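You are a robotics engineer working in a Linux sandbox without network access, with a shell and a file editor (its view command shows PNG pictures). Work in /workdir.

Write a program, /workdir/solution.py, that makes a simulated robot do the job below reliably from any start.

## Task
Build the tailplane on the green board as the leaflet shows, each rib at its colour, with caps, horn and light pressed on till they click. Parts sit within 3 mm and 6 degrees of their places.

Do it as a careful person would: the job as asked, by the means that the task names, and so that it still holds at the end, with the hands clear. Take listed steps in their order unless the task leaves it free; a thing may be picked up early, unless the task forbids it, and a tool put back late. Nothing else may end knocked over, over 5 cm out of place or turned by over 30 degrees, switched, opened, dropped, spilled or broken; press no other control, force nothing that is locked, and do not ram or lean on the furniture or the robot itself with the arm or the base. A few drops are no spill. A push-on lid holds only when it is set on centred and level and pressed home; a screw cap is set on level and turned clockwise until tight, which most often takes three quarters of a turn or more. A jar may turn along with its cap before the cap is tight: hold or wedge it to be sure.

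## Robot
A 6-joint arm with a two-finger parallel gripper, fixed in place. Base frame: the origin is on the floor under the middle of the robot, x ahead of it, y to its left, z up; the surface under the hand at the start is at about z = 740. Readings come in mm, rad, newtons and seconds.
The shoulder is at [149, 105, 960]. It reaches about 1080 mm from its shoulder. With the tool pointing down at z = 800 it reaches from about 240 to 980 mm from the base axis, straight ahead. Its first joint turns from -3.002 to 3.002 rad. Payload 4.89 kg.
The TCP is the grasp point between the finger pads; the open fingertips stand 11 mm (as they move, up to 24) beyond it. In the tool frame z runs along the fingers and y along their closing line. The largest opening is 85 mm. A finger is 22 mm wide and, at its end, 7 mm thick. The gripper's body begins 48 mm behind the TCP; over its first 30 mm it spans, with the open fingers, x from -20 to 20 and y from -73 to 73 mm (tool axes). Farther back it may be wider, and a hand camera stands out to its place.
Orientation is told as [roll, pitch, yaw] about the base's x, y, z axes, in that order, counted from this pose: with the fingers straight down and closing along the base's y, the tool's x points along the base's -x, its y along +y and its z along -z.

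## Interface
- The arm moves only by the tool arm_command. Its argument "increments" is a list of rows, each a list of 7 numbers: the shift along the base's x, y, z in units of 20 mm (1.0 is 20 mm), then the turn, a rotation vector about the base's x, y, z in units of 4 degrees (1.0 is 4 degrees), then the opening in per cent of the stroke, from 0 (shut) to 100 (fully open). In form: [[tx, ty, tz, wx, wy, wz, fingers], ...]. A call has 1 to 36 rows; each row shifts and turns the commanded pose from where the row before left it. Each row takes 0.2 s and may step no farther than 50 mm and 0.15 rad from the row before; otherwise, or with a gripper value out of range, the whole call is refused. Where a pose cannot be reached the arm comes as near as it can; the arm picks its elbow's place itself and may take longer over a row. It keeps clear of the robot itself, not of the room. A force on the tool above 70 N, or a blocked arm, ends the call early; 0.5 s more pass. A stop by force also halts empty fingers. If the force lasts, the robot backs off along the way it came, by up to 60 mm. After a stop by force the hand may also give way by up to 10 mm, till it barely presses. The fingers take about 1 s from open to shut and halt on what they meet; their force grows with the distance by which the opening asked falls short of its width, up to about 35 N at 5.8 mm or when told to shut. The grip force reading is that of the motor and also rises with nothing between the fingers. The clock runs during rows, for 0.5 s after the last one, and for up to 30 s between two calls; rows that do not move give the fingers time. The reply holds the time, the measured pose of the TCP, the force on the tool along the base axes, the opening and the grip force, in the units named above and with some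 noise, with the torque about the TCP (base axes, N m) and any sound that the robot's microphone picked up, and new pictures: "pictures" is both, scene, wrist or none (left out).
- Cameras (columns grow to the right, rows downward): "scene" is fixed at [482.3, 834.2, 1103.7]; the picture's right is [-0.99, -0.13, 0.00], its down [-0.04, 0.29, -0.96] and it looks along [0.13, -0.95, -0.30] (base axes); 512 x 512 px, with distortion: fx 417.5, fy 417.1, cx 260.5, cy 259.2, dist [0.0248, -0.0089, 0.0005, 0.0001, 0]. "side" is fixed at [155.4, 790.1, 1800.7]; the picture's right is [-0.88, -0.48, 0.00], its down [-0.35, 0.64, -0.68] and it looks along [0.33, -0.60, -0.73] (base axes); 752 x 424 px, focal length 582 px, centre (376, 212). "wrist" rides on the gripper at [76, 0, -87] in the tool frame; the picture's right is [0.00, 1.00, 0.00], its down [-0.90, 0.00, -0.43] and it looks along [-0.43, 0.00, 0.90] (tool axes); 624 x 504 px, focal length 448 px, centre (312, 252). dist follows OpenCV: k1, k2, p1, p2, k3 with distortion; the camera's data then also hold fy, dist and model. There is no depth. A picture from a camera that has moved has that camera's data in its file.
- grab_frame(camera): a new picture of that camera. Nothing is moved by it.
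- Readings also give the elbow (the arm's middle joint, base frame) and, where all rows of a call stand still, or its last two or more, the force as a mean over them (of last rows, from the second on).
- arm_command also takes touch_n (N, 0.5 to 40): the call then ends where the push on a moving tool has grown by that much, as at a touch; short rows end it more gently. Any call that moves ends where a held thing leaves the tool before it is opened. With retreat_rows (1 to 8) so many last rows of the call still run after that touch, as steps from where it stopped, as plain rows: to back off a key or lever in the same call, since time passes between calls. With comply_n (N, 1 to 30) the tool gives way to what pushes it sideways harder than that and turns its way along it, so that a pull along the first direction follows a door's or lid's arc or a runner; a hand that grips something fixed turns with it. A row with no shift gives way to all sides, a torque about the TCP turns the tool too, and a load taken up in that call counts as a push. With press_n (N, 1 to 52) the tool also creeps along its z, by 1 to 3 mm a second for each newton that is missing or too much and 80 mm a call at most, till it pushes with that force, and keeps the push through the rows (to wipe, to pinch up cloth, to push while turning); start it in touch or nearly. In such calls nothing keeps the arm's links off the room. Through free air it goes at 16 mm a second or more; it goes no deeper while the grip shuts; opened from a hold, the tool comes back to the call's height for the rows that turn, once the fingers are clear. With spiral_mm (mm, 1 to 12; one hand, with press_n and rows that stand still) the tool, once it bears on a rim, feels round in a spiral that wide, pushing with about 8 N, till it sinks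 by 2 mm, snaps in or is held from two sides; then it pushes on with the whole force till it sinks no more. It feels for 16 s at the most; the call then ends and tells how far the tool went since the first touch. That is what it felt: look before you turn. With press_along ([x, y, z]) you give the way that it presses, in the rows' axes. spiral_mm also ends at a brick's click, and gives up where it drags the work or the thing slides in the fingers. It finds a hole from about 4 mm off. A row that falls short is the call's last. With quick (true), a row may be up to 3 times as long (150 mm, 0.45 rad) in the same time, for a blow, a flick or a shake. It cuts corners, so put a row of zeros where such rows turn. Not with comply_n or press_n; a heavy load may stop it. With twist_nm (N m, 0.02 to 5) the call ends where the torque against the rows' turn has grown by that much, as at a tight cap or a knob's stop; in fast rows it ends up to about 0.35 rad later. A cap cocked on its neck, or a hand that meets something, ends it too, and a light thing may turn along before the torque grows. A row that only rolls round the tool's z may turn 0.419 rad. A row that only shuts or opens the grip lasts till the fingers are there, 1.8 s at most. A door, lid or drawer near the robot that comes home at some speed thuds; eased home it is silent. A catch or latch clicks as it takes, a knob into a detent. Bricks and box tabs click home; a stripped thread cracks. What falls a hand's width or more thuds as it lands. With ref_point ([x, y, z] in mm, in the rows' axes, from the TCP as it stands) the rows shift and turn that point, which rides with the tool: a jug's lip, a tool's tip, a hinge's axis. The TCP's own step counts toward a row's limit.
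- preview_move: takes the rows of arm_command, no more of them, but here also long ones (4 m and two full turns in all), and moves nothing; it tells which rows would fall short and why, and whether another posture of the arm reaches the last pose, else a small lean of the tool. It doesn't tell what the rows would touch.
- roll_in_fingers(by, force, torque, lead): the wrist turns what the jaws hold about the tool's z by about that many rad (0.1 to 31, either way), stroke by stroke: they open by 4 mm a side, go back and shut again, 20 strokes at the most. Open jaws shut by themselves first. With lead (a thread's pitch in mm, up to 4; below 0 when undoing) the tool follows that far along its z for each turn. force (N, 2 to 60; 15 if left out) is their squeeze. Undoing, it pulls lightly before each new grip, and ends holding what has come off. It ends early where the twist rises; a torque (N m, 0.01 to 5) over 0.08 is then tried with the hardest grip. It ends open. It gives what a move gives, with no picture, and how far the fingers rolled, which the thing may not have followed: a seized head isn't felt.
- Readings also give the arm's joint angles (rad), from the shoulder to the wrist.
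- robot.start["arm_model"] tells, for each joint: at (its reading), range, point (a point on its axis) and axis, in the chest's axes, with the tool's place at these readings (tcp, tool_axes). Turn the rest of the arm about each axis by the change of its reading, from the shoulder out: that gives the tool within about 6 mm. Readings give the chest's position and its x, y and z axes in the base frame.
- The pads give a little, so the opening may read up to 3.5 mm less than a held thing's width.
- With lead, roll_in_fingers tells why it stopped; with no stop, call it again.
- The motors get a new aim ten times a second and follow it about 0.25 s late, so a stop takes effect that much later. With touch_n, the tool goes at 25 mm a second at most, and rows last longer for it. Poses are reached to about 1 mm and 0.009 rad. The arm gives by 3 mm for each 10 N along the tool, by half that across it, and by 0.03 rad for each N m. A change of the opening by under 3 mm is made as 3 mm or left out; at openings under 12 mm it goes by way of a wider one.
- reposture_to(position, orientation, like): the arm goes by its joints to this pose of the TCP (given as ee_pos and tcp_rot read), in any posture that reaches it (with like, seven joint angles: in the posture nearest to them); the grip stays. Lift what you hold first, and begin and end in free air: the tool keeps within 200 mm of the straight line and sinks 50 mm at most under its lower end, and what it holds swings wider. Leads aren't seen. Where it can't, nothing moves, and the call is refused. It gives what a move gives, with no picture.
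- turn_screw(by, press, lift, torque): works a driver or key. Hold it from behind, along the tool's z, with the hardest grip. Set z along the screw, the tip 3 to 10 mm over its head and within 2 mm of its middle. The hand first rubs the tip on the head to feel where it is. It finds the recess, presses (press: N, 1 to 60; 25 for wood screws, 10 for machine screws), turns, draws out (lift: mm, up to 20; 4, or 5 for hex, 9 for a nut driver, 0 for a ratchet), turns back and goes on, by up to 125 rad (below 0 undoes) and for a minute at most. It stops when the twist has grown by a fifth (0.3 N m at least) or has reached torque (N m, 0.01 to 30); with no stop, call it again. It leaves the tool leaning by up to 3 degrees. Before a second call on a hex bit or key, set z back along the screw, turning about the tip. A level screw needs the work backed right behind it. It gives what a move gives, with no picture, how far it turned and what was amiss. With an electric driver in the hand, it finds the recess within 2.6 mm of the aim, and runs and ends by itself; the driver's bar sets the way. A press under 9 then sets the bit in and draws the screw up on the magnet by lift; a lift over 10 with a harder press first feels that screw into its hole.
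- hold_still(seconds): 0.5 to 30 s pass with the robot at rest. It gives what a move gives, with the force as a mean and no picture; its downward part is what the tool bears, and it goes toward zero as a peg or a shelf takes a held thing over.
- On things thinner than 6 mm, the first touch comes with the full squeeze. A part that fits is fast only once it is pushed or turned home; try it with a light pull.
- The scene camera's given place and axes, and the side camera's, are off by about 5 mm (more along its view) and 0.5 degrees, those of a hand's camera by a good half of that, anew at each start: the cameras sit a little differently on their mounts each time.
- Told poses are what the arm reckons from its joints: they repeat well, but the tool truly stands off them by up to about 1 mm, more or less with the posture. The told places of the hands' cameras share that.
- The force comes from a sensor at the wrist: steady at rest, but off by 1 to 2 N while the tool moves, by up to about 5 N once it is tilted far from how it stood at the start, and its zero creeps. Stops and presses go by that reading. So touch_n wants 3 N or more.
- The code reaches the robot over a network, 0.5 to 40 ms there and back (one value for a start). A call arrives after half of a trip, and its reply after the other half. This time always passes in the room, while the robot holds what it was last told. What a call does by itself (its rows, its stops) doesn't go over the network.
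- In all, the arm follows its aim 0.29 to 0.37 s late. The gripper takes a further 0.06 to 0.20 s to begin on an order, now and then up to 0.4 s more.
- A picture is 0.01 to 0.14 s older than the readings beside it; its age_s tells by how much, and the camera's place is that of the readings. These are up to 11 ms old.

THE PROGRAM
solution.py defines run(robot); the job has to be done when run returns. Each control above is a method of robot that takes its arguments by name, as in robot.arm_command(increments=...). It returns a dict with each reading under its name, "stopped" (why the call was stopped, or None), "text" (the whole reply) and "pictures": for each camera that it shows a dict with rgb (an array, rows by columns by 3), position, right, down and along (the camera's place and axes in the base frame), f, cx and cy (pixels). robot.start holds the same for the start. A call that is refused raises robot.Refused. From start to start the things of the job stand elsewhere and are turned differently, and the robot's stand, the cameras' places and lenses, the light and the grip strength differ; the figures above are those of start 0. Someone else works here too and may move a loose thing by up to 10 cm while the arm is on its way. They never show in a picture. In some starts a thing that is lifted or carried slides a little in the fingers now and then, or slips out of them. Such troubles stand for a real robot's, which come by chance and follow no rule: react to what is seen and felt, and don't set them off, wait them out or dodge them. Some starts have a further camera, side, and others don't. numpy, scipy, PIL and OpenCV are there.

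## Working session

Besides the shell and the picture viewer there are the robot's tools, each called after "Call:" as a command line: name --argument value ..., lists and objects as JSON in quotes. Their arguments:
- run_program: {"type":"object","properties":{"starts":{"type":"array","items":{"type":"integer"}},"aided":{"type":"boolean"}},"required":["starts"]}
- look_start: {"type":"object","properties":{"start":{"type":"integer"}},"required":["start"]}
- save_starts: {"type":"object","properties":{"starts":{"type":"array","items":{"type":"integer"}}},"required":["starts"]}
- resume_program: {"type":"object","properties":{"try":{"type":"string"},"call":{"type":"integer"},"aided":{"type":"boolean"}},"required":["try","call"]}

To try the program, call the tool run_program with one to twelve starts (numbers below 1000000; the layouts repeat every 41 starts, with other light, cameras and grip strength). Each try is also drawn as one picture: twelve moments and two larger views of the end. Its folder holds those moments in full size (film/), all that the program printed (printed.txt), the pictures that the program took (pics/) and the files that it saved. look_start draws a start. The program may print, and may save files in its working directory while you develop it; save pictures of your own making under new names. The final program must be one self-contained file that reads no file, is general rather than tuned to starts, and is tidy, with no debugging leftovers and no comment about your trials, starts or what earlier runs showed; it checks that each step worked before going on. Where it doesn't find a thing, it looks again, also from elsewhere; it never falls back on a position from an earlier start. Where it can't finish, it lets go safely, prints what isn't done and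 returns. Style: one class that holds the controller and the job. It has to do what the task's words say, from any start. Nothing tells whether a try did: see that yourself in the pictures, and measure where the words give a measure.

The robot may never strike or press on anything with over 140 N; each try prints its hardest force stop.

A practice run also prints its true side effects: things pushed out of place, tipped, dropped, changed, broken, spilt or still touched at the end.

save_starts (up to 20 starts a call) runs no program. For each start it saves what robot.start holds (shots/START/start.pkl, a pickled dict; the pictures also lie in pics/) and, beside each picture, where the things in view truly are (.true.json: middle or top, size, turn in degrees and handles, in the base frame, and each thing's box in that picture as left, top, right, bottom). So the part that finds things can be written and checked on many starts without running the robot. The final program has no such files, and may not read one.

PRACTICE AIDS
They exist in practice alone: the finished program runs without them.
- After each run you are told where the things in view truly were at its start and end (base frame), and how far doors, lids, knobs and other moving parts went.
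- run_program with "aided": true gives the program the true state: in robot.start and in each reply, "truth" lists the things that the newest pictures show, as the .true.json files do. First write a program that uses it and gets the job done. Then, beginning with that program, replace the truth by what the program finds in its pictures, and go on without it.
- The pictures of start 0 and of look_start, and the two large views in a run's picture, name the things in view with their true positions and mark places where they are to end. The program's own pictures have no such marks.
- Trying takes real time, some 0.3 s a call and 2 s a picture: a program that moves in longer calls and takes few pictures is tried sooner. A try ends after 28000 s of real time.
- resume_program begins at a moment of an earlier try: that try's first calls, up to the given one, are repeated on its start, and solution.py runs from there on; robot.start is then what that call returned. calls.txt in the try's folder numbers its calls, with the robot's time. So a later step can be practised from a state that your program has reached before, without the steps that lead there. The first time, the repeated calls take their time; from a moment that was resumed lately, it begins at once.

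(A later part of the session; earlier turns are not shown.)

```bash
cd /workdir; cat src/e_parts.py; cat dev/dbg.py; cat dev/sm.sh; ls; ls -d */ | head -50
```

```text
# ---------------------------------------------------------------- the parts

@dataclass(eq=False)
class Thing:
    name: str
    shape: Shape
    pose: np.ndarray = None


@dataclass(frozen=True)
class Grip:
    """Two opposite faces of a part, across one of its axes.

    face gives their ranges along the two other axes, the lower axis first.  Along the first of
    these, best is where the pads should lie, and landmarks are where something shows how far a
    long part has slid.  On narrow faces the fingers sink deeper than planned, till they touch down.
    """
    axis: int
    span: tuple
    face: tuple
    best: float = 0.0
    cost: float = 0.0
    landmarks: tuple = ()
    sink: float = 0.0

    @property
    def width(self):
        return self.span[1] - self.span[0]

    @functools.lru_cache(maxsize=None)
    def holds(self, shape):
        """Tool poses in the part's frame with enough of the pads on the faces, and their costs."""
        closing, plane = np.eye(3)[self.axis], np.delete(np.eye(3), self.axis, 0)
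        low, high = np.array(self.face, float).T
        centre = np.array([np.clip(self.best, low[0], high[0]), high[1]])
        spots = [centre[i] + step * np.arange(np.ceil((low[i] - 14 - centre[i]) / step), (high[i] + 14 - centre[i]) / step)
                 for i, step in enumerate((np.clip((high[0] - low[0]) / 10, 2, 5), 1.5))]
        tips = np.array(list(itertools.product(*spots)))
        pad = np.mgrid[-10:11:2, -23:0:2].reshape(2, -1).T
        ample = min(330, 0.9 * np.minimum(high - low, 22).prod())
        beyond = np.abs(shape.skin @ closing - np.mean(self.span)) - self.width / 2
        juts = np.unique(np.round(shape.skin[(beyond > 0.8) & (beyond < 8)] @ plane.T), axis=0)
        poses, costs = [], []
        for angle in np.radians(np.arange(0, 360, 10)):
            across, along = np.array([[np.cos(angle), np.sin(angle)], [np.sin(angle), -np.cos(angle)]])
            points = tips[:, None] + pad @ np.array([across, along])
            cover = ramp(np.minimum(points - low, high - points), -1, 1).prod(-1)
            share = np.minimum(4 * cover.sum(1) / ample, 1)
            s, t = np.moveaxis((juts - tips[:, None]) @ np.c_[across, along], -1, 0)
            keep = (share > 0.33) & ~np.any((np.abs(s) < 12.2) & (t < 1.2), axis=1)
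            contact = np.einsum("ij,ijk->ik", cover[keep], points[keep]) / cover[keep].sum(1)[:, None]
            cost = (self.cost + 14 * (1 - share[keep]) ** 2 + 0.04 * np.abs(contact[:, 0] - self.best)
                    + np.abs((contact - tips[keep]) @ np.c_[across, along]) @ (0.3, 0.02))
            for side in (closing, -closing):
                rot = np.c_[np.cross(side, along @ plane), side, along @ plane]
                tool = np.tile(pose(rot=rot), (len(cost), 1, 1))
                tool[:, :3, 3] = (tips[keep] - fingertip(self.width) * along) @ plane + closing * np.mean(self.span)
                marks = np.c_[self.landmarks, [high[1]] * len(self.landmarks)] @ plane
                ahead = (marks - tool[:, None, :3, 3]) @ rot[:, 0]
                unseen = len(marks) > 0 and ~np.any((ahead > 28) & (ahead < 75), axis=1)
                poses.append(tool)
                costs.append(cost + 12 * unseen)
        return np.vstack(poses), np.concatenate(costs)


@dataclass(eq=False)
class Wall:
    """A low, fixed edge: y points away from it at its foot, and gap is the room a finger needs there."""
    foot: np.ndarray
    gap: float


@dataclass(eq=False)
class Part(Thing):
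    """A part with its seat, and with what it takes to get it there.

    entry is how high above its seat it first meets anything, and drop from how high it may be let
    slide home; homes are its poses in holders; turns about z and spins about its long axis leave
    it unchanged; crown is where it is pressed; carrier is the part that it is pressed on to; walls
    are where it can be stood up when it lies flat.
    """
    step: int = 0
    seat: np.ndarray = None
    grips: tuple = ()
    entry: float = 0.0
    drop: float = 0.0
    homes: tuple = ()
    turns: tuple = (0,)
    spins: tuple = (np.eye(3),)
    walls: tuple = ()
    crown: tuple = None
    carrier: "Part" = None
    placed: bool = False
    last_at: np.ndarray = None

    @property
    def target(self):
        """The seat, where its carrier has really come to lie."""
        if self.carrier is None or not self.carrier.placed:
            return self.seat
        return self.carrier.pose @ inv(self.carrier.seat) @ self.seat

    def lose(self, last_pose):
        self.pose, self.placed, self.last_at = None, False, apply(last_pose, self.shape.middle)

    def righted(self, place):
        """Of the poses that look just like one, that with z highest and y most level."""
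        alike = place @ pose(self.shape.middle) @ [pose(rot=r) for r in self.spins] @ pose(-self.shape.middle)
        return alike[np.argmax(np.round(alike[:, 2, 2] - np.abs(alike[:, 2, 1]), 2))]

    def nearest_rest(self, place):
        return max((rest @ pose(yaw=yaw) for rest in self.rests for yaw in self.turns),
                   key=lambda rest: rest[2, :3] @ place[2, :3])

    def falls_to(self, place):
        """The number of the rest that it ends in when it is let go so tilted."""
        ups = self.righted(place)[2, :3] @ [turn(Z, yaw) for yaw in self.turns]
        return np.argmin([np.arccos(min(1, (ups @ rest[2, :3]).max())) / tipping_angle(self.shape, rest)
                          for rest in self.rests])

    def rests(self):
        """The different poses in which it can stand or lie on the bench, upright first."""
        rests = []
        for axis, degrees in ((X, 0), (X, 90), (X, -90), (X, 180), (Y, 90), (Y, -90)):
            rest = self.righted(resting(self.shape, turn(axis, degrees)))
            twins = [r @ pose(yaw=yaw) for r in rests for yaw in self.turns]
            if all(rest[2, :3] @ r[2, :3] < 0.9 for r in twins) and tipping_angle(self.shape, rest) > 4:
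                rests.append(rest)
        return rests


def resting(shape, rot):
    """The pose in which a shape comes to rest on the bench when it is laid down turned by rot."""
    centre = shape.skin.mean(0)
    planes = ConvexHull(shape.corners).equations
    planes = planes[planes[:, :3] @ rot.T[:, 2] < -0.9]
    normal = planes[np.argmax(planes @ np.r_[centre, 1]), :3]
    rot = Rotation.align_vectors([-Z], [rot @ normal])[0].as_matrix() @ rot
    return pose(Z * (BENCH_Z - (shape.corners @ rot[2]).min()), rot=rot)


def tipping_angle(shape, rest):
    """How far a resting shape can be tilted before it falls over."""
    corners, centre = apply(rest, shape.corners), apply(rest, shape.skin.mean(0))
    floor = corners[:, 2].min()
    foot = ConvexHull(corners[corners[:, 2] < floor + 0.3, :2], qhull_options="QJ")
    return np.degrees(np.arctan2(-(foot.equations @ np.r_[centre[:2], 1]).max(), centre[2] - floor))


def dome_grips(radius, height):
    return [Grip(1, (-radius, radius), ((-2, 2), (0, height - 5.5))), Grip(2, (0, height), ((-3, 3), (-3, 3)), cost=8)]


def make_parts():
    """The parts in the order of the leaflet's steps."""
    both_ways, any_way = (0, 180), tuple(range(0, 360, 30))
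    stands = [pose((0, y, RACK_Z)) for y in STAND_Y]
    rack = [pose((x, RACK_Y, RACK_Z), 90) for x in RACK_X]
    round_z = [turn(Z, angle) for angle in range(0, 360, 5)]
    spar_grips = [Grip(1, (-4.5, 4.5), ((-80, 80), (0, 28))), Grip(2, (0, 28), ((-70, 70), (-4.5, 4.5)), cost=4, sink=4)]
    spar_grips += [Grip(2, (0, 28), ((x - 12, x + 12), (-4.5, 4.5)), x, cost=14, sink=4) for x in (-126, 126)]
    parts = [Part(name, spar_shape(material, side < 0), step=2, seat=pose((0, side * SPAR_Y, 0)), entry=14,
                  homes=stands, grips=spar_grips, turns=both_ways, crown=(0, 0, 28),
                  walls=[Wall(pose((0, side * (SPAR_Y - 12), 0), 90 + 90 * side), 3)])
             for name, material, side in (("main spar", "wood", 1), ("hinge spar", "brown", -1))]

    def crosspiece(name, shape, step, x, grips, **more):
        return Part(name, shape, step=step, seat=pose((x, 0, 6), 90), entry=22, grips=grips,
                    crown=(0, 0, 34), **more)

    rib_grips = [Grip(1, (-3, 3), ((-28, 28), (0, 34)), 8), Grip(2, (0, 34), ((-27, 27), (-3, 3)), 8, cost=4, sink=5)]
    stand_sides = [Wall(pose((side * 80, -203, BENCH_Z), side * 90), 22) for side in (-1, 1)]
    over_block = Grip(2, (0, 34), ((-27, 27), (-10, 10)), 16, cost=4)
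    parts += [crosspiece(f"{colour} rib", rib_shape(nose, colour), 3, x, rib_grips, homes=rack, walls=stand_sides)
              for x, nose, colour in zip(RIB_X, RIB_NOSE, RIB_COLOURS)]
    root = crosspiece("root block", block_shape(111).done(), 4, -BLOCK_X,
                      [Grip(1, (-10, 10), ((-42, 70), (0, 34)), 20), over_block], drop=8)
    tip = crosspiece("tip block", tip_shape(), 4, BLOCK_X,
                     [Grip(1, (-40.7, 10), ((-16, 24), (0, 30)), 4), over_block], drop=8)
    bracket_grips = [Grip(1, (-9, 9), ((-21, 11), (0, 18)), -14), Grip(0, (-21, 11), ((-9, 9), (6, 17)), cost=1),
                     Grip(2, (0, 18), ((-18, -7), (-9, 9)), -12, cost=4)]
    brackets = [Part(f"{end} bracket", bracket_shape(), step=5, seat=pose((x, -SPAR_Y, 10), 90), entry=18,
                     grips=bracket_grips, drop=5, crown=(-9, 0, 18))
                for end, x in (("root", -HINGE_X), ("tip", HINGE_X))]
    elevator = Part("elevator", elevator_shape(), step=6, seat=pose((0, HINGE_Y, 16)), entry=22,
                    grips=[Grip(1, (-25.4, 23), ((-35, 60), (0, 12)), landmarks=(SOCKET[0], HINGE_X))], crown=(0, 0, 12))
    parts += [root, tip, *brackets, elevator]
    parts += [Part(bracket.name.replace("bracket", "cap"), dome_shape(7.9, 15.5, 6, "black"), step=7,
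                   seat=pose((bracket.seat[0, 3], HINGE_Y, 28)), entry=10, turns=any_way, spins=round_z,
                   grips=dome_grips(7.9, 15.5), carrier=bracket, crown=(0, 0, 15.5)) for bracket in brackets]
    stringer = Shape().box((-140, 140), (-5, 5), (0, 10), "wood").done()
    parts += [Part(f"{side} stringer", stringer, step=8, seat=pose((0, y, 30)), entry=10, turns=both_ways,
                   spins=[turn(X, angle) for angle in range(0, 360, 90)],
                   grips=[Grip(1, (-5, 5), ((-120, 120), (0, 10)), landmarks=(-140, 140))], crown=(0, 0, 10))
              for side, y in (("front", SPAR_Y), ("rear", -SPAR_Y))]
    rod = Shape().lathe([(6, -139), (6, 139)], "orange", (0, 6), axis=0).done()
    slope = heading((RIB_X[-1] - RIB_X[0], RIB_NOSE[-1] - RIB_NOSE[0]))
    parts.append(Part("leading edge rod", rod, step=9, seat=pose((0, np.mean(RIB_NOSE), 14), slope), entry=16,
                      turns=both_ways, homes=[pose((*CRADLE, RACK_Z), 90)], crown=(0, 0, 12),
                      spins=[turn(X, angle) for angle in range(0, 360, 5)],
                      grips=[Grip(1, (-6, 6), ((-120, 120), (3, 9)), landmarks=(-139, 139))]))
    parts.append(Part("light", dome_shape(8.8, 19, 6, "green"), step=10, seat=tip.seat @ pose((*LAMP_PIN, 30)),
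                      entry=10, turns=any_way, spins=round_z, grips=dome_grips(8.8, 19), carrier=tip, crown=(0, 0, 19)))
    horn_grips = [Grip(1, (-3, 3), ((-8, 8), (4, 30))),
                  Grip(0, (-11.9, 11.9), ((-8.8, 8.8), (0, 3.7)), cost=3),
                  Grip(0, (-7.3, 7.3), ((-4.8, 4.8), (-9.4, 0)), cost=4),
                  Grip(0, (-6.8, 6.8), ((-3, 3), (20, 25)), cost=9)]
    parts.append(Part("horn", horn_shape(), step=10, seat=elevator.seat @ pose((*SOCKET, 12), 90), entry=9.5,
                      turns=both_ways, homes=[pose(HOLDER, 90)], carrier=elevator, crown=(0, 0, 30.5),
                      grips=horn_grips, drop=5))
    return parts




# ======================= development logging =======================
import time as _time, pickle as _pickle, traceback as _tb
np.set_printoptions(precision=1,suppress=True,linewidth=220)
_log=open('log.txt','w'); _n=[0]; _tiles=[]; _last=[None]; _fits=[]
def LOG(*a): print(*a,file=_log,flush=True)
class _Robot:
    def __init__(s,r): s.r=r; s.start=r.start; s.Refused=r.Refused
    def __getattr__(s,k):
        f=getattr(s.r,k)
        def g(**kw):
            out=f(**kw); _n[0]+=1; _widths[_n[0]]=out.get('width')
            extra=[l for l in out['text'].split('\n') if not l.startswith(('time','ee_pos','tcp_rot','force','mean force','ft_torque','width','grasp_force','joint','elbow','chest','wrist','stopped in row')) and l.strip()]
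            if k=='grab_frame': return out
            if out['stopped'] or extra or 'press_n' in kw or (_inlower[0] and ('touch_n' in kw or _inlower[0]>1)):
                if _inlower[0]: _inlower[0]=2
                b=_B[0]; R=b.jig[:3,:3].T; t=apply(inv(b.jig),out['ee_pos'])
                LOG('      #%d'%_n[0],{q:v for q,v in kw.items() if q not in('increments','press_along')},'tcp',t,'F',R@out['force'],'T',np.round(100*R@out['ft_torque']),'w',out['width'],(out['stopped'] or '').replace('the force on the tool changed by as much as was asked','touch').replace('; the commanded pose now lies on the row\'s line, as far along as the tool got','')[:150],' | '.join(extra)[:260])
            return out
        return g
_inlower=[0]; _B=[None]; _widths={}
_align=align
def align(*a,**k):
    _last[0]=m=_align(*a,**k); _fits.append(m); del _fits[:-8]; return m
def _tile(label,m=None):
    m=m or _last[0]
    for o in m.outlines[:1]:
        im=np.clip(255*(o.view.rgb[...,::-1]/255.)**0.77,0,255).astype(np.uint8)
        a=np.maximum(o.pixels.min(0)-30,0).astype(int); b=(o.pixels.max(0)+30).astype(int); im=im[a[1]:b[1],a[0]:b[0]]
        z=min(3,420/max(im.shape[:2])); im=cv2.resize(im,None,fx=z,fy=z,interpolation=cv2.INTER_CUBIC)
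        for p in o.pixels: cv2.circle(im,tuple(np.round(((p-a+0.5)*z-0.5)*16).astype(int).tolist()),10,(255,0,255),-1,cv2.LINE_AA,4)
        im=np.pad(im,((16,0),(0,max(0,150-im.shape[1])),(0,0))); cv2.putText(im,'%d %s'%(_n[0],label),(1,12),0,0.42,(255,255,255),1,cv2.LINE_AA)
        import os; os.makedirs('fits',exist_ok=True); cv2.imwrite('fits/%03d_%s.jpg'%(_n[0],label.replace(' ','_')),im,[1,92])
def _wrap(name,after,before=None):
    f=getattr(TailplaneBuilder,name,None)
    if f is None: return
    def g(self,*a,**k):
        ctx=before(self,*a,**k) if before else None; t0=_time.process_time()
        try: r=f(self,*a,**k)
        except Trouble as e:
            _inlower[0]=0
            LOG('   !! #%d %s: %s'%(_n[0],name,e),[w for w in _widths.values() if w is not None][-3:] if 'missed' in str(e) else '')
            if name in('confirm','gauge') and _last[0]: _tile('FAIL '+name); LOG('      support %.2f colour %.2f'%(_last[0].support,colour_share(_last[0].outlines)))
            raise
        after(self,r,ctx,_time.process_time()-t0,*a,**k); return r
    setattr(TailplaneBuilder,name,g)
def _state(b):
    _pickle.dump(dict(jig=b.jig,gains=b.gains,mount=b.mount,err=b.mount_error,leaflet=b.leaflet.pose,parts=[(p.pose,p.placed) for p in b.parts]),open('state%03d.pkl'%_n[0],'wb'))
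def _q(): return 'sup %.2f col %.2f'%(_last[0].support,colour_share(_last[0].outlines))
def _plan(b,p,c,t,part,*a):
    if p.goal is None: return LOG('   plan cost PINCH %.1f w %.0f open %.0f tip'%(p.cost,p.grip.width,p.opening),apply(p.hold,Z*fingertip(p.grip.width)).round(),'lean %.0f'%lean(part.pose@p.grasp),'%.1fs'%t)
    LOG('   plan cost %.1f w %.0f open %.0f tip'%(p.cost,p.grip.width,p.opening),apply(p.hold,Z*fingertip(p.grip.width)),'lean %.0f %.0f'%(lean(part.pose@p.grasp),lean(p.goal@p.hold)),'skew' if not np.allclose(p.hold,p.grasp) else '','goal',untwist(p.goal),'%.1fs'%t)
_wrap('next_carry',_plan)
_wrap('calibrate',lambda b,r,c,t,v:LOG('calibrated',untwist(b.jig),untwist(b.mount_error),'%.2f'%r.support))
_wrap('locate',lambda b,r,c,t,p,*a,**k:LOG('   #%d locate %-17s %.2f'%(_n[0],p.name,r),*([] if p.pose is None else [apply(p.pose,p.shape.middle).round(),'up',p.pose[2,:3].round(2).tolist(),'yaw %.0f'%heading(p.pose[:,0])]),'%.0fs'%t))
for _k in('stand_up','shove'): _wrap(_k,lambda *a:_inlower.__setitem__(0,0),lambda b,p,*a,_k=_k:(LOG('   #%d %s'%(_n[0],_k),p.name),_state(b),_inlower.__setitem__(0,2)))
_wrap('confirm',lambda b,r,c,t,p,*a:(LOG('   #%d confirm'%_n[0],_q(),difference(c,p.pose)),_tile('confirm '+p.name)),lambda b,p,*a:p.pose)
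_wrap('gauge',lambda b,r,c,t,*a:(LOG('   #%d gauge'%_n[0],'sup %.2f col %.2f'%(r.support,colour_share(r.outlines)),r.x,'+-',r.spread,'w',b.reply['width'],'%.1fs'%t),_tile('gauge '+b.held.name,r)))
_wrap('offset_seen',lambda b,r,c,t,th,v:(LOG('   offset',th.name,_q(),difference(th.pose,r@th.pose)),th is b.board or _tile('offset '+th.name)))
def _insp(b,r,c,t,p,v):
    s=min((p.seat@pose(yaw=y) for y in p.turns),key=lambda s:p.shape.distance(s,p.pose))
    if r>1.5 or p.step==max(q.step for q in b.parts if q.placed or q is p):
        LOG('   #%d misfit %-16s %.1f'%(_n[0],p.name,r),difference(s,p.pose),len(v),'!!' if r>2.5 else '')
_wrap('misfit',_insp)
_wrap('check',lambda b,r,c,t,*a:(LOG('   check %.0fs'%t),_state(b)))
_wrap('find_again',lambda *a:None,lambda b,p:(LOG('   find_again',p.name,p.last_at),_state(b)))
_wrap('follow',lambda *a,**k:None); _wrap('put',lambda *a,**k:None); _wrap('set_aside',lambda *a,**k:LOG('   set aside'))
_wrap('lower',lambda b,r,c,t,g,d,*a:(LOG('   lower drop %.0f short'%d,np.round(r,1),'off',difference(g,b.tool@b.in_hand)),_inlower.__setitem__(0,0)),lambda *a:_inlower.__setitem__(0,1))
_wrap('take',lambda b,r,c,t,p:LOG('   #%d took w %.1f'%(_n[0],b.reply['width'])),lambda b,p:(LOG('== %s (after #%d, t=%.0f)'%(p.name,_n[0],b.reply['time'])),_state(b)))
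for _k in('push','tamp','feel_in'): _wrap(_k,lambda b,r,c,t,*a,_k=_k,**k:LOG('   #%d %s'%(_n[0],_k),a[-1],'clicked',b.clicked))
_run=run
def run(robot):
    _pickle.dump(robot.start,open('start.pkl','wb')); r=_Robot(robot); _init=TailplaneBuilder.__init__
    def init(self,*a): _B[0]=self; _init(self,*a)
    TailplaneBuilder.__init__=init
    try: _run(r)
    except Exception: LOG(_tb.format_exc()); raise
    finally: LOG('end #%d cpu %.0f'%(_n[0],_time.process_time())); _state(_B[0]); _pickle.dump(_widths,open('widths.pkl','wb'))
#!/bin/bash
# sm.sh tag [from] [lines]: only what is out of the ordinary
awk "/${2:-==}/,0" /workdir/runs/$1*/log.txt | grep -E "==|!!|DROP|locate|plan cost|GAVE|shove|stand_up|aside|tamp|push|reach|Error|Trace|end #" | grep -v -E " (put|follow|confirm|next_carry):" | python3 -c "
import sys,re
last=None
for l in sys.stdin:
    l=re.sub(r' +',' ',l.strip()).replace('[ ','['); l=re.sub(r' [0-9.]+s$','',l)
    if l.startswith('=='):
        name=l[3:l.index(' (')]; n=re.search(r'#\d+',l)[0]
        print(('\n== '+name if name!=last else '')+' '+n,end=' '); last=name; continue
    m=re.match(r'plan cost (\S+) w (\S+) open (\S+) tip \[.*?\] lean (\S+) (\S+) (skew )?goal \[(\S+) (\S+) (\S+)',l)
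    if m: l='P(c%.0f w%s/%s %s>%s %s@%.0f,%.0f,%.0f)'%(float(m[1]),m[2],m[3],m[4],m[5],m[6] or '',float(m[7]),float(m[8]),float(m[9]))
    l=re.sub(r'FORCED DROP .*? (0\.\d+) .*',r'DROP',l); l=re.sub(r'^#\d+ (push|tamp) .*? clicked ',r'\1 ',l)
    l=re.sub(r'locate '+(last or 'zz')+' ','L',l).replace('. ',' ').replace('.]',']').replace(', ',',').replace('.0,',',').replace('.0]',']').replace('-0,','0,')
    print(l[:140],end='; ')
print()
" | head -${3:-60}
__pycache__
dev
mk.sh
pics
runs
shots
solution.py
src
start0
__pycache__/
dev/
pics/
runs/
shots/
src/
start0/
```

```bash
cd /workdir; ls runs | tail -30; grep -H misfit runs/01[6-9]*/log.txt runs/02*/log.txt | grep '!!' | sed 's/runs\///; s/\/log.txt//; s/  */ /g' | awk '{print}' | cut -c1-130 | head -70
```

```text
006_start2
007_start0
008_start0
008_start1
008_start8
009_start0
010_start1
011_start1
012_start0
012_start2
013_start0
014_start0
014_start2
014_start8
015_start10
015_start4
015_start9
016_start0
016_start2
016_start4
017_start3
017_start5
018_start5
019_start6
019_start7
020_start7
021_start11
021_start12
022_start11
022_start12
016_start4: #325 misfit hinge spar 2.9 [-0.6 -0. 1.5 -0.7 0.5 0. ] 3 !!
016_start4: #345 misfit hinge spar 3.0 [ 0.2 -0.1 1.8 -0.5 0.4 0. ] 3 !!
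017_start3: #447 misfit red rib 5.4 [ 0.4 0.1 -1.9 3.5 -0. 0.2] 3 !!
017_start3: #455 misfit red rib 6.9 [-0.2 0.7 -1.4 4.4 0.3 -0.2] 4 !!
017_start3: #471 misfit red rib 6.3 [-0.2 0.8 -1.6 4.2 0.3 -0.1] 4 !!
017_start3: #471 misfit yellow rib 7.1 [-0.2 1. -2.9 4.3 0.1 0.1] 3 !!
017_start3: #480 misfit yellow rib 5.9 [-0.1 1. -1.9 4.1 -0.4 0. ] 4 !!
017_start3: #495 misfit yellow rib 6.5 [-0.3 0.8 -2.3 4.2 -0. -0.1] 4 !!
017_start3: #495 misfit green rib 6.7 [ 0.4 1. -2.4 4.3 0.3 0.3] 3 !!
017_start3: #504 misfit green rib 5.8 [ 0.1 0.9 -2. 3.9 0.2 0.2] 4 !!
017_start3: #519 misfit green rib 6.0 [ 0.3 0.7 -2. 4. 0.1 0.3] 4 !!
017_start3: #519 misfit blue rib 5.3 [ 0.2 0.6 -1.5 3.8 0.3 -0.1] 3 !!
017_start3: #528 misfit blue rib 5.8 [ 0.1 0.9 -1.8 4. 0.2 0.1] 4 !!
017_start3: #542 misfit blue rib 5.8 [ 0.2 0.8 -1.9 4. 0.3 0. ] 4 !!
017_start3: #542 misfit black rib 5.7 [-1.5 0.4 -0.5 4. 1.2 -0.7] 3 !!
017_start3: #551 misfit black rib 4.9 [-0.7 1.1 -1.3 3.6 1. -0.6] 4 !!
017_start3: #566 misfit black rib 5.4 [-0.8 1.1 -1.6 3.7 1.2 -0.8] 4 !!
017_start3: #566 misfit white rib 6.8 [-2. 0.7 0.3 4.3 2.2 0.4] 3 !!
017_start3: #575 misfit white rib 5.3 [-0.6 1. -1.4 3.9 1.5 -0.2] 4 !!
017_start3: #589 misfit white rib 5.5 [-0.5 0.7 -1.9 3.7 1.2 -0. ] 4 !!
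017_start3: #683 misfit red rib 6.0 [ 1.2 0.7 -2.2 3.7 -0.7 0.4] 3 !!
017_start3: #691 misfit red rib 5.7 [ 0.5 0.7 -1.9 3.8 0.4 0.3] 4 !!
017_start3: #705 misfit red rib 5.9 [ 0.6 1. -1.8 4. 0.6 0.3] 4 !!
017_start3: #705 misfit yellow rib 7.3 [ 0.8 1.1 -3. 4.3 -0.1 0.2] 3 !!
017_start3: #714 misfit yellow rib 6.1 [ 0.6 0.9 -2.1 4. 0.1 0.2] 4 !!
017_start3: #728 misfit yellow rib 5.9 [ 0.7 0.8 -1.9 3.9 -0.1 0.3] 4 !!
017_start3: #728 misfit green rib 6.9 [ 0.7 1. -2.6 4.3 0.3 -0.2] 3 !!
017_start3: #737 misfit green rib 6.0 [ 0.2 0.9 -2.2 3.8 0.2 -0.3] 4 !!
017_start3: #752 misfit green rib 6.0 [ 0.5 0.6 -2.1 3.9 0.2 -0.2] 4 !!
017_start3: #752 misfit blue rib 5.3 [ 0. 0.6 -1.6 3.7 0.3 -0.2] 3 !!
017_start3: #761 misfit blue rib 5.9 [-0.1 0.7 -2. 3.9 0.5 -0. ] 4 !!
017_start3: #775 misfit blue rib 5.8 [-0.3 0.9 -1.9 3.9 0.2 -0.1] 4 !!
017_start3: #775 misfit black rib 6.7 [ 1.3 0.1 -0. 4.3 -2.6 0.3] 3 !!
017_start3: #784 misfit black rib 5.1 [-0.2 0.7 -1.6 3.5 1.2 0.1] 4 !!
017_start3: #798 misfit black rib 5.0 [-0.2 1.1 -1.4 3.7 1.1 0.1] 4 !!
017_start3: #798 misfit white rib 6.7 [-1.1 0.6 0.3 4.3 2.2 0.8] 3 !!
017_start3: #807 misfit white rib 5.9 [ 0.3 0.7 -2.2 3.7 -0. 0.3] 4 !!
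017_start3: #821 misfit white rib 6.2 [ 0.4 0.8 -2.2 4. -0.2 0.4] 4 !!
019_start7: #160 misfit black rib 2.6 [-1.4 -0.3 1.8 0.1 0.8 0.3] 3 !!
020_start7: #294 misfit black rib 2.5 [-1.6 -0.1 1.7 0.2 1.3 0.3] 3 !!
020_start7: #756 misfit main spar 3.1 [ 0. -0.6 2.1 -2.2 0.4 -0.1] 3 !!
020_start7: #756 misfit hinge spar 2.9 [-0.1 -0.5 2.2 -1.4 -0.2 -0.1] 3 !!
020_start7: #756 misfit white rib 2.8 [-0.8 0.3 1.3 0.8 0.2 0.2] 3 !!
020_start7: #796 misfit hinge spar 2.8 [-0.1 -0.3 2.7 -0.6 -0. -0.1] 3 !!
020_start7: #924 misfit black rib 2.7 [-1.6 0.3 2. 0.4 2. -0.2] 3 !!
021_start12: #626 misfit white rib 3.1 [-1.5 -0.8 1.5 0.5 1.5 0.6] 3 !!
```

```bash
cd /workdir; dev/sm.sh 017_start3 | cut -c1-700 | head -30; grep -n -E "misfit.*spar" runs/017_start3/log.txt | cut -c1-130| head -20; ls runs/017_start3; cat runs/017_start3/printed.txt | head -30
```

```text
== main spar #29 P(c1 w9/23 0>0 @0,35,0); DROP; #46 L0.55 [1 -210 6] up [0,0,1] yaw -0; #55 L0.62 [2 -210 7] up [0,-0.02,1] yaw 0;  #55 P(c1 w9/23 1>0 @0,35,0); 
== hinge spar #70 P(c1 w9/23 0>0 @0,-35,0); DROP; #87 L0.76 [-2 -139 0] up [0,0.8,0.6] yaw -0;  #87 !! #87 take: there is no way to grip the hinge spar; #100 L0.73 [7 -138 1] up [0,-0.78,0.63] yaw 180;  #100 !! #100 take: there is no way to grip the hinge spar; #112 L0.78 [7 -136 -7] up [0,1,0] yaw -0;  #112 !! #112 take: there is no way to grip the hinge spar; #125 L0.79 [9 -137 -7] up [0,1,0] yaw -0;  #125 !! #125 take: there is no way to grip the hinge spar; #137 L0.80 [12 -137 -7] up [0,1,0] yaw 0;  #137 !! #137 take: there is no way to grip the hinge spar; #149 L0.77 [12 -137 -7] up [0,1,0] yaw 0;  #149 !! #149 take: there is no way to grip the hinge spar; #161 L0.78 [12 -137 -7] up [0,
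== red rib #219 P(c0 w6/20 0>0 @-128,0,6); DROP; #236 L0.66 [-302 -54 8] up [-0.11,-0.91,0.4] yaw 94;  #236 P(c12 w34/48 25>0 @58,-229,-9); #258 stand_up red rib; #272 L0.66 [76 -205 10] up [0.08,0.02,1] yaw 90;  #272 P(c1 w6/20 5>0 @-128,0,6); 
== yellow rib #289 P(c0 w6/20 0>0 @-76,0,6); 
== green rib #305 P(c0 w6/20 0>0 @-26,0,6); DROP; #322 L0.80 [-226 -0 10] up [0.06,-0.31,0.95] yaw 80;  #322 P(c4 w6/20 18>0 @-26,0,6); 
== blue rib #338 P(c0 w6/20 0>0 @26,0,6); 
== black rib #354 P(c0 w6/20 0>0 @76,0,6); 
== white rib #370 P(c0 w6/20 0>0 @128,0,6); P(c0 w6/20 0>0 @128,0,6); DROP; #389 L0.70 [-276 -120 6] up [0,-1,0] yaw 91;  #389 P(c6 w34/48 0>0 @58,-216,-9); #410 stand_up white rib; #424 L0.71 [77 -203 11] up [0.08,0.03,1] yaw 90;  #424 P(c1 w6/20 5>0 @128,0,6); #447 misfit red rib 5.4 [0.4 0.1 -1.9 3.5 -0 0.2] 3 !!; #455 misfit red rib 6.9 [-0.2 0.7 -1.4 4.4 0.3 -0.2] 4 !!; push False; tamp False; #471 misfit red rib 6.3 [-0.2 0.8 -1.6 4.2 0.3 -0.1] 4 !!; #471 misfit yellow rib 7.1 [-0.2 1 -2.9 4.3 0.1 0.1] 3 !!; #480 misfit yellow rib 5.9 [-0.1 1 -1.9 4.1 -0.4 0 ] 4 !!; push False; tamp False; #495 misfit yellow rib 6.5 [-0.3 0.8 -2.3 4.2 -0 -0.1] 4 !!; #495 misfit green rib 6.7 [0.4 1 -2.
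== red rib #589 P(c0 w6/20 4>0 @-128,0,6); 
== yellow rib #604 P(c1 w6/20 4>0 @-76,0,6); 
== green rib #619 P(c1 w6/20 4>0 @-26,0,6); 
== blue rib #633 P(c1 w6/20 4>0 @26,0,6); 
== black rib #647 P(c1 w6/20 4>0 @76,0,6); 
== white rib #661 P(c1 w6/20 4>0 @128,0,6); #683 misfit red rib 6.0 [1.2 0.7 -2.2 3.7 -0.7 0.4] 3 !!; #691 misfit red rib 5.7 [0.5 0.7 -1.9 3.8 0.4 0.3] 4 !!; push False; tamp False; #705 misfit red rib 5.9 [0.6 1 -1.8 4 0.6 0.3] 4 !!; #705 misfit yellow rib 7.3 [0.8 1.1 -3 4.3 -0.1 0.2] 3 !!; #714 misfit yellow rib 6.1 [0.6 0.9 -2.1 4 0.1 0.2] 4 !!; push False; tamp False; #728 misfit yellow rib 5.9 [0.7 0.8 -1.9 3.9 -0.1 0.3] 4 !!; #728 misfit green rib 6.9 [0.7 1 -2.6 4.3 0.3 -0.2] 3 !!; #737 misfit green rib 6.0 [0.2 0.9 -2.2 3.8 0.2 -0.3] 4 !!; push False; tamp False; #752 misfit green rib 6.0 [0.5 0.6 -2.1 3.9 0.2 -0.2] 4 !!; #752 misfit blue rib 5.3 [0 0.6 -1.6 3.7 0.3 -0.2] 3 !!; #76
154:   #219 misfit main spar        0.7 [0. 0. 0. 0. 0. 0.] 3 
calls.txt
film
film.png
fits
log.txt
pics
printed.txt
solution.py
start.pkl
state029.pkl
state038.pkl
state055.pkl
state070.pkl
state079.pkl
state087.pkl
state091.pkl
state100.pkl
state104.pkl
state112.pkl
state116.pkl
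state125.pkl
state129.pkl
state137.pkl
state141.pkl
state149.pkl
state153.pkl
state161.pkl
state165.pkl
state173.pkl
state177.pkl
state185.pkl
state189.pkl
state197.pkl
state201.pkl
state209.pkl
state219.pkl
state228.pkl
state236.pkl
state258.pkl
state264.pkl
state272.pkl
state289.pkl
state305.pkl
state314.pkl
state322.pkl
state338.pkl
state354.pkl
state370.pkl
state381.pkl
state389.pkl
state410.pkl
state416.pkl
state424.pkl
state589.pkl
state604.pkl
state619.pkl
state633.pkl
state647.pkl
state661.pkl
state821.pkl
state822.pkl
widths.pkl
GAVE UP hinge spar
Not in place: hinge spar, red rib, yellow rib, green rib, blue rib, black rib, white rib, root block, tip block, root bracket, tip bracket, elevator, root cap, tip cap, front stringer, rear stringer, leading edge rod, light, horn.
```

```bash
cd /workdir; cat src/f_find.py
```

```text
# ---------------------------------------------------------------- finding things

def grey_gains(colours):
    """Gains that make the nearly grey ones among some colours grey."""
    colours = np.vstack([colours[np.linalg.norm(tones(colours)[:, 1:], axis=1) < 0.25], [[128] * 3]]) + 1.0
    return 1 / np.median(colours / colours.mean(1, keepdims=True), axis=0)


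def bench_colours(view):
    x, y, _ = np.moveaxis(view.ground(BENCH_Z), -1, 0)
    return view.rgb[(np.abs(x) < 450) & (y > -245) & (y < 170) & ((np.abs(x) > 220) | (y < -125)) & ~view.hand]


def spot_board(views, shoulder):
    """The likeliest pose of the board within the arm's reach, and how much of it looks green."""
    cell = 6.0
    xs, ys = (at + np.arange(-1200, 1201, cell) for at in shoulder[:2])
    total, weights = np.zeros((len(ys), len(xs))), 1e-9
    for view in views:
        green = ramp(-view.tones[..., 1], 0.08, 0.16) * ramp(view.tones[..., 2], -0.3, -0.15)
        flat, weight = view.flatten(np.float32(green), xs, ys, 0.0)
        total, weights = total + flat * (weight > 0), weights + (weight > 0)
    evidence = np.float32(total / weights - 0.3 * (weights > 0.5))
    within = np.abs(np.hypot(xs - shoulder[0], ys[:, None] - shoulder[1]) - 700) < 300
    best = (-np.inf, None)
    for yaw in range(0, 180, 3):
        stamp = np.zeros((91, 91), np.uint8)
        corners = np.array(oblong((-205, 205), (-117, 117))) @ turn(Z, yaw)[:2, :2].T / cell + 45
        cv2.fillPoly(stamp, [np.round(corners * 16).astype(np.int32)], 1, shift=4)
        ring = cv2.dilate(stamp, np.ones((7, 7))) - stamp
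        score = within * cv2.filter2D(evidence, -1, np.float32(stamp - 1.0 * ring) / stamp.sum(),
                                      borderType=cv2.BORDER_CONSTANT)
        row, col = np.unravel_index(score.argmax(), score.shape)
        if score[row, col] > best[0]:
            best = score[row, col], pose((xs[col], ys[row], 0), yaw)
    score, found = best
    if apply(inv(found), shoulder)[1] > 0:
        found = found @ pose(yaw=180)
    return found, score / 0.7


def stamp(shape, place, size, cell):
    """The materials of a shape as seen from straight above, round the origin."""
    image = np.full((size, size), BENCH, np.uint8)
    faces = [(apply(place, corners), material) for corners, normal, material in shape.faces
             if normal @ place[2, :3] > 0.05]
    for corners, material in sorted(faces, key=lambda face: face[0][:, 2].max()):
        outline = np.round((corners[:, :2] / cell + size // 2) * 16).astype(np.int32)
        cv2.fillPoly(image, [outline], material, shift=4)
    return image


def guesses(shape, rest, period, scenes, window, count):
    """The poses within a window of the bench in which a resting shape best covers its colours."""
    cell = 2.0
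    xs, ys = (np.arange(*limits, cell) for limits in window)
    rest = shifted(rest, -apply(rest, shape.middle) * (1, 1, 0))
    skin = apply(rest, shape.skin)
    radius = np.hypot(*skin[:, :2].T).max()
    size = 2 * int(radius / cell) + 11
    shares = np.bincount(stamp(shape, rest, size, cell).ravel(), minlength=len(MATERIALS))
    shares[BENCH] = 0
    evidence = {}
    for material in np.flatnonzero(shares > 0.1 * shares.sum()):
        flats = [view.flatten(view.likeness(MATERIALS[material]) * (canvas.material <= BOARD), xs, ys,
                              min(np.percentile(skin[:, 2], 70), skin[:, 2].min() + 30))
                 for view, canvas in scenes]
        evidence[material] = sum(f * w for f, w in flats) / (sum(w for _, w in flats) + 1e-3)
    best, best_yaw = np.zeros((2, len(ys), len(xs)), np.float32)
    for yaw in np.arange(0, period, 3 if radius > 100 else 6 if radius > 30 else 15):
        image = stamp(shape, pose(yaw=yaw) @ rest, size, cell)
        body = np.uint8(image != BENCH)
        ring = cv2.dilate(body, np.ones((9, 9))) - cv2.dilate(body, np.ones((3, 3)))
        score = sum(cv2.filter2D(seen, -1, np.float32((image == m) / body.sum() - 0.7 * ring / ring.sum()),
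                                 borderType=cv2.BORDER_CONSTANT) for m, seen in evidence.items())
        best_yaw[score > best] = yaw
        best = np.maximum(best, score)
    found, floor = [], max(0.1, 0.5 * best.max())
    while len(found) < count and best.max() > floor:
        row, col = np.unravel_index(best.argmax(), best.shape)
        found.append(pose((xs[col], ys[row], 0), best_yaw[row, col]) @ rest)
        cv2.circle(best, (int(col), int(row)), int(np.clip(0.2 * radius, 12, 40) / cell), 0, -1)
    return found


@dataclass
class Sighting:
    """A pose of a shape with the shares of its edges and colours that the pictures bear out."""
    pose: np.ndarray
    support: float = 0.0
    colour: float = 0.0

    @property
    def merit(self):
        return self.support * np.sqrt(self.colour)


def colour_share(outlines):
    """How well the worst matched of a shape's main materials shows where it should."""
    seen = {}
    for outline in outlines:
        canvas, view = outline.canvas, outline.view
        own = (canvas.owner == SELF) & ~view.hand
        for material in set(np.unique(canvas.material[own])) - {BOARD, STEEL, HOLE}:
            inner = cv2.erode(np.uint8(own & (canvas.material == material)), np.ones((2, 2))) > 0
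            seen.setdefault(material, []).append(view.likeness(MATERIALS[material])[inner])
    seen = [np.concatenate(values) for values in seen.values()]
    return min([min(1.0, values.mean() / 0.6) for values in seen if len(values) > 20], default=0.0)


def sight(shape, guess, scenes, ranges, sigma=(5, 5, 0.3, 0.1, 0.1, 5), most=4):
    """Refines a guess in the views that show it best.

    ranges and sigma go with shifts along, across and up, and turns about these three.
    """
    marks = apply(guess, shape.points[::max(1, len(shape.points) // 60)])
    worth = np.array([sample(np.float32(~view.hand), view.project(marks)[None])[0]
                      / np.linalg.norm(view.camera[:3, 3] - marks, axis=1) for view, _ in scenes])
    chosen = []
    while len(chosen) < most and worth.max(initial=0) > 1e-4:
        chosen.append(worth.sum(1).argmax())
        worth[:, worth[chosen[-1]] > 0] *= 0.3
        worth[chosen[-1]] = 0
    scenes = [scenes[i] for i in chosen]
    if not scenes:
        return Sighting(guess)
    long_side = guess[:3, 0] if abs(guess[2, 0]) < 0.7 else guess[:3, 2]
    pivot = pose(apply(guess, shape.middle), heading(long_side))
    local = inv(pivot) @ guess
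    match = align(shape, scenes, lambda x, view: inv(view.camera) @ pivot @ twist(x) @ local, sigma,
                  {key: size for key, size in enumerate(ranges) if size})
    return Sighting(pivot @ twist(match.x) @ local, match.support, colour_share(match.outlines))


def level(shift, spin):
    """The ranges for a sighting that keeps its height and its tilt."""
    return shift, shift, 0, 0, 0, spin


def search(part, rests, scenes, window, others):
    """The best sighting of a part in one of some resting poses, leaving out those that are really other parts."""
    length, sightings = part.shape.length, []
    for rest in rests:
        period = 360 / len(part.turns) if rest[2, 2] > 0.9 else 360
        for guess in guesses(part.shape, rest, period, scenes, window, 3):
            guess = shifted(guess, -Z * BENCH_Z * np.all(np.abs(apply(guess, part.shape.middle)[:2]) < BOARD_HALF))
            pivot = pose(apply(guess, part.shape.middle))
            flips = (0, 180) if period == 360 else (0,)
            sightings += [sight(part.shape, pivot @ pose(yaw=flip) @ inv(pivot) @ guess, scenes,
                                level(5 + 0.03 * length, 0 if period < 90 else 3 + 300 / length)) for flip in flips]
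    tree = KDTree(np.vstack([apply(other.pose, other.shape.skin) for other in others] + [-1e3 * Z]))
    return max((s for s in sightings if np.mean(tree.query(apply(s.pose, part.shape.skin[::5]), distance_upper_bound=2)[0] < 2) < 0.4),
               key=lambda s: s.merit, default=Sighting(None))


RELIEF_CELL = 0.5


def height_map(points, low, high):
    """The height of the bench, or of the points on it, in a grid between two corners."""
    size = np.ceil((high - low)[:2] / RELIEF_CELL).astype(int)
    cells = np.round((points - low)[:, :2] / RELIEF_CELL).astype(int)
    inside = np.all((cells >= 0) & (cells < size), axis=1)
    heights = np.full(size, BENCH_Z, np.float32)
    np.maximum.at(heights, tuple(cells[inside].T), points[inside, 2].astype(np.float32))
    return cv2.morphologyEx(heights, cv2.MORPH_CLOSE, np.ones((9, 9)))


class Clues:
    """What one view shows of a shape's colours and of edges that nothing known explains."""

    def __init__(self, shape, view, canvas):
        self.view, self.camera = view, np.float32(inv(view.camera))
        self.nearness = np.where(view.hand, np.float32(1), canvas.nearness)
        x, y, _ = np.moveaxis(view.ground(BENCH_Z + 15), -1, 0)
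        on_bench = (x > BENCH_X[0] - 20) & (x < BENCH_X[1]) & (y > BENCH_Y[0] - 25) & (y < BENCH_Y[1])
        materials = {face[2] for face in shape.faces} - {STEEL, HOLE, INK}
        likes = [(view.likeness(MATERIALS[m]) * on_bench, np.uint8(canvas.material == m)) for m in materials]
        like = np.max([grown(like, 1) for like, _ in likes], 0)
        new = np.max([grown(like * (1 - grown(known, 3)), 2) for like, known in likes], 0)
        self.colour = np.float32(0.8 * new + 1.4 * np.minimum(1.5 * like, 1) - 1.2)
        slopes = np.array(view.slopes(1)) * np.float32([1, 2, 2])
        steepest = np.square(slopes).sum(0).argmax(-1)[None, ..., None]
        gx, gy = np.take_along_axis(slopes, steepest, -1)[..., 0]
        edges = (cv2.Canny(np.int16(1000 * gx), np.int16(1000 * gy), 50, 110, L2gradient=True) > 0) & ~view.hand
        drawn = np.float32(canvas.material + 16.0 * canvas.owner + 0.02 * canvas.light)
        edges &= (grown(drawn, 2) + grown(-drawn, 2) < 0.9) & (grown(like, 3) > 0.3)
        slant = np.degrees(np.arctan2(gx, -gy))
        self.distances = np.array([
            cv2.distanceTransform(np.uint8(~edges | (np.abs(wrap(2 * (slant - angle))) > 45)), cv2.DIST_L2, 3)
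            for angle in np.arange(0, 180, 15)])

    def look_up(self, x, y, z):
        """The pixel numbers of points in the camera's frame, and whether the view can show them."""
        view, depth = self.view, np.maximum(z, 20)
        col, row = (np.int32(a / depth * np.float32(f) + np.float32(c + 0.5))
                    for a, f, c in zip((x, y), view.focal, view.centre))
        within = (col >= 0) & (col < view.size[1]) & (row >= 0) & (row < view.size[0]) & (z > 20)
        cells = (row * view.size[1] + col) * within
        return cells, within & (self.nearness.take(cells) * (z - 3) < 1)

    def edge_fit(self, shape, ids, rots, origins, slack):
        """For many poses, how much of some edge points lies on edges, and how much could."""
        rots = self.camera[:3, :3] @ rots
        origins = np.float32(apply(self.camera, origins))
        points, tangents = np.float32(shape.points[ids]), np.float32(shape.tangents[ids])
        x, y, z = (rots[:, i] @ points.T + origins[:, i:i + 1] for i in range(3))
        tx, ty, tz = (rots[:, i] @ tangents.T for i in range(3))
        eyes = -np.einsum("pij,pi->pj", rots, origins)
        one, two = (eyes @ np.float32(n[ids].T) > np.sum(n[ids] * points, 1) for n in (shape.side1, shape.side2))
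        cells, seen = self.look_up(x, y, z)
        dx, dy = tx - tz * x / z, ty - tz * y / z
        weights = (np.float32(one != two) + np.float32(0.3 * shape.sharp[ids]) * (one & two)) * np.hypot(dx, dy) * seen
        bins = np.int32(np.arctan2(dy, dx) * np.float32(12 / np.pi) + np.float32(24.5)) % 12
        fit = np.maximum(1 - self.distances.take(bins * self.nearness.size + cells) / np.float32(slack), 0)
        return (weights * fit).sum(1), weights.sum(1)


def grown(image, pixels):
    return cv2.dilate(image, np.ones((2 * pixels + 1,) * 2))


def novelty(clues, low, size, cell):
    """A grid that is high where the views agree on a shape's colours."""
    points = np.float32(low + cell * np.indices(size).reshape(3, -1).T)
    total, views = np.zeros((2, len(points)), np.float32)
    for clue in clues:
        cells, seen = clue.look_up(*(clue.camera[:3, :3] @ points.T + clue.camera[:3, 3:]))
        total += seen * clue.colour.take(cells)
        views += seen
    return (total / (views + 1)).reshape(size)


def hunt(shape, scenes, points, window, rng):
    """The best sighting of a shape that has fallen on to some points, in whatever pose.

    Random poses are let down till they touch; those that best fit colours and edges are varied further.
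    """
    cell = 2.0 if shape.length < 100 else 3.0
    low, high = np.array([*window, (BENCH_Z, 100)], float).T
    size = np.ceil((high - low) / cell).astype(int)
    clues = [Clues(shape, *scene) for scene in scenes]
    fine = novelty(clues, low, size, cell)
    coarse = gaussian_filter(np.maximum(fine, 0), min(5, 0.1 * shape.length) / cell)
    seeds = low + cell * np.argwhere((coarse > 0.25 * coarse.max()) & (fine > 0.15))
    if not len(seeds):
        return Sighting(None)
    floor = cv2.erode(height_map(points, low, high), np.ones((5, 5)))
    telling = shape.lengths * np.where(shape.sharp, 1, 0.5)
    ids = rng.choice(len(telling), min(int(110 + 0.4 * shape.length), len(telling)), False, telling / telling.sum())
    marks = np.float32(shape.points[ids] - shape.middle)
    levers = np.sqrt(np.square(marks).mean(0).sum() - np.square(marks).mean(0))

    def let_down(rots, spots, sharpness):
        x, y, z = np.moveaxis(rots @ marks.T, 1, 0)
        x, y = x + np.float32(spots[:, :1] - low[0]), y + np.float32(spots[:, 1:2] - low[1])
        under = floor.take(np.ravel_multi_index([np.int32(a / RELIEF_CELL) for a in (x, y)], floor.shape, "clip"))
        spots = np.c_[spots[:, :2], (under - z).max(1)]
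        cells = [np.int32(a / cell + 0.5) for a in (x, y, z + spots[:, 2:] - BENCH_Z)]
        grid = np.float32(sharpness * fine + 2 * (1 - sharpness) * coarse)
        scores = 0.4 * grid.take(np.ravel_multi_index(cells, size, "clip")).mean(1) - 0.001 * spots[:, 2]
        good = np.argsort(-scores)[:6000]
        fit, most = np.sum([clue.edge_fit(shape, ids, rots[good], spots[good] - rots[good] @ shape.middle,
                                          12 - 9 * sharpness) for clue in clues], 0)
        scores[good] += fit / (most + 0.3 * len(ids))
        return spots, scores

    count = 40000
    rolls = np.where(rng.random(count) < 0.5, rng.uniform(0, 360, count), 90 * rng.integers(4, size=count))
    pitches = rng.normal(0, 3500 / shape.length, count) * rng.random(count)
    rots = Rotation.from_euler("xyz", np.c_[rolls, pitches, rng.uniform(0, 360, count)], degrees=True)
    spots = rng.choice(seeds, count) + rots.apply(X) * rng.normal(0, 0.12 * shape.length, (count, 1))
    for sharpness in np.linspace(0, 1, 20):
        matrices = np.float32(rots.as_matrix())
        spots, scores = let_down(matrices, spots, sharpness)
        order = np.argsort(-scores)
        places = np.round(spots[order, :2] / (10 + 0.1 * shape.length))
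        best = order[np.sort(np.unique(np.c_[places, np.round(1.5 * matrices[order].reshape(-1, 9))],
                                       axis=0, return_index=True)[1])[:250]]
        found = [pose(spots[i], rot=matrices[i]) @ pose(-shape.middle) for i in best]
        parents = np.repeat(best, 32)
        steps = np.exp(rng.uniform(-1, 2.5 - sharpness, (len(parents), 1))) * (np.arange(len(parents)) % 32 > 0)[:, None]
        quarters = rng.integers(1, 4, steps.shape) * (rng.random(steps.shape) < 0.15) * (steps > 0)
        flips = np.pi / 2 * quarters * np.eye(3)[rng.integers(3, size=len(parents))]
        swings = 0.5 * steps / levers * rng.normal(size=flips.shape)
        rots = rots[parents] * Rotation.from_rotvec(flips) * Rotation.from_rotvec(swings)
        spots = np.clip(spots[parents] + 0.7 * steps * rng.normal(size=flips.shape), low, high)
    distinct = []
    for guess in found:
        if len(distinct) < 10 and all(np.percentile(tree.query(apply(guess, marks + shape.middle))[0], 92) > 2.2
                                      for _, tree in distinct):
            distinct.append((guess, KDTree(apply(guess, shape.skin))))
    swing = np.minimum(np.degrees(2.5 / levers), 15)
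    return max((sight(shape, guess, scenes, (3, 3, 3, swing[0], *[min(swing[1:])] * 2), (3, 3, 2, 8, 4, 6))
                for guess, _ in distinct), key=lambda s: s.merit)


def steadied(part, seen, scenes):
    """A sighting, or the nearest one with the tilt of a resting pose if that fits about as well."""
    if seen.pose is None:
        return seen
    place = part.righted(seen.pose)
    up = part.nearest_rest(place)[2, :3]
    pivot = pose(apply(place, part.shape.middle))
    guess = pivot @ pose(rot=Rotation.align_vectors([Z], [place[:3, :3] @ up])[0].as_matrix()) @ inv(pivot) @ place
    rested = sight(part.shape, guess, scenes, (2, 2, 2, 0, 0, 500 / part.shape.length), (3, 3, 2, 0.1, 0.1, 15))
    return rested if rested.merit > 0.93 * seen.merit else seen


def spot_leaflet(shape, scenes):
    """The leaflet behind the board, found by the white margin along its lower edge."""
    margin = Shape().box((-210, 210), (-4, 4), (0, 1), "white").done()
    found = guesses(margin, pose(Z * BENCH_Z), 180, scenes, (BENCH_X, (125, BENCH_Y[1])), 2)
    found = [g @ pose(yaw=0 if g[0, 0] > 0 else 180) @ pose(-7 * Y) for g in found]
    return max((sight(shape, g, scenes, level(14, 3), most=5) for g in found),
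               key=lambda s: s.support, default=Sighting(None))
```

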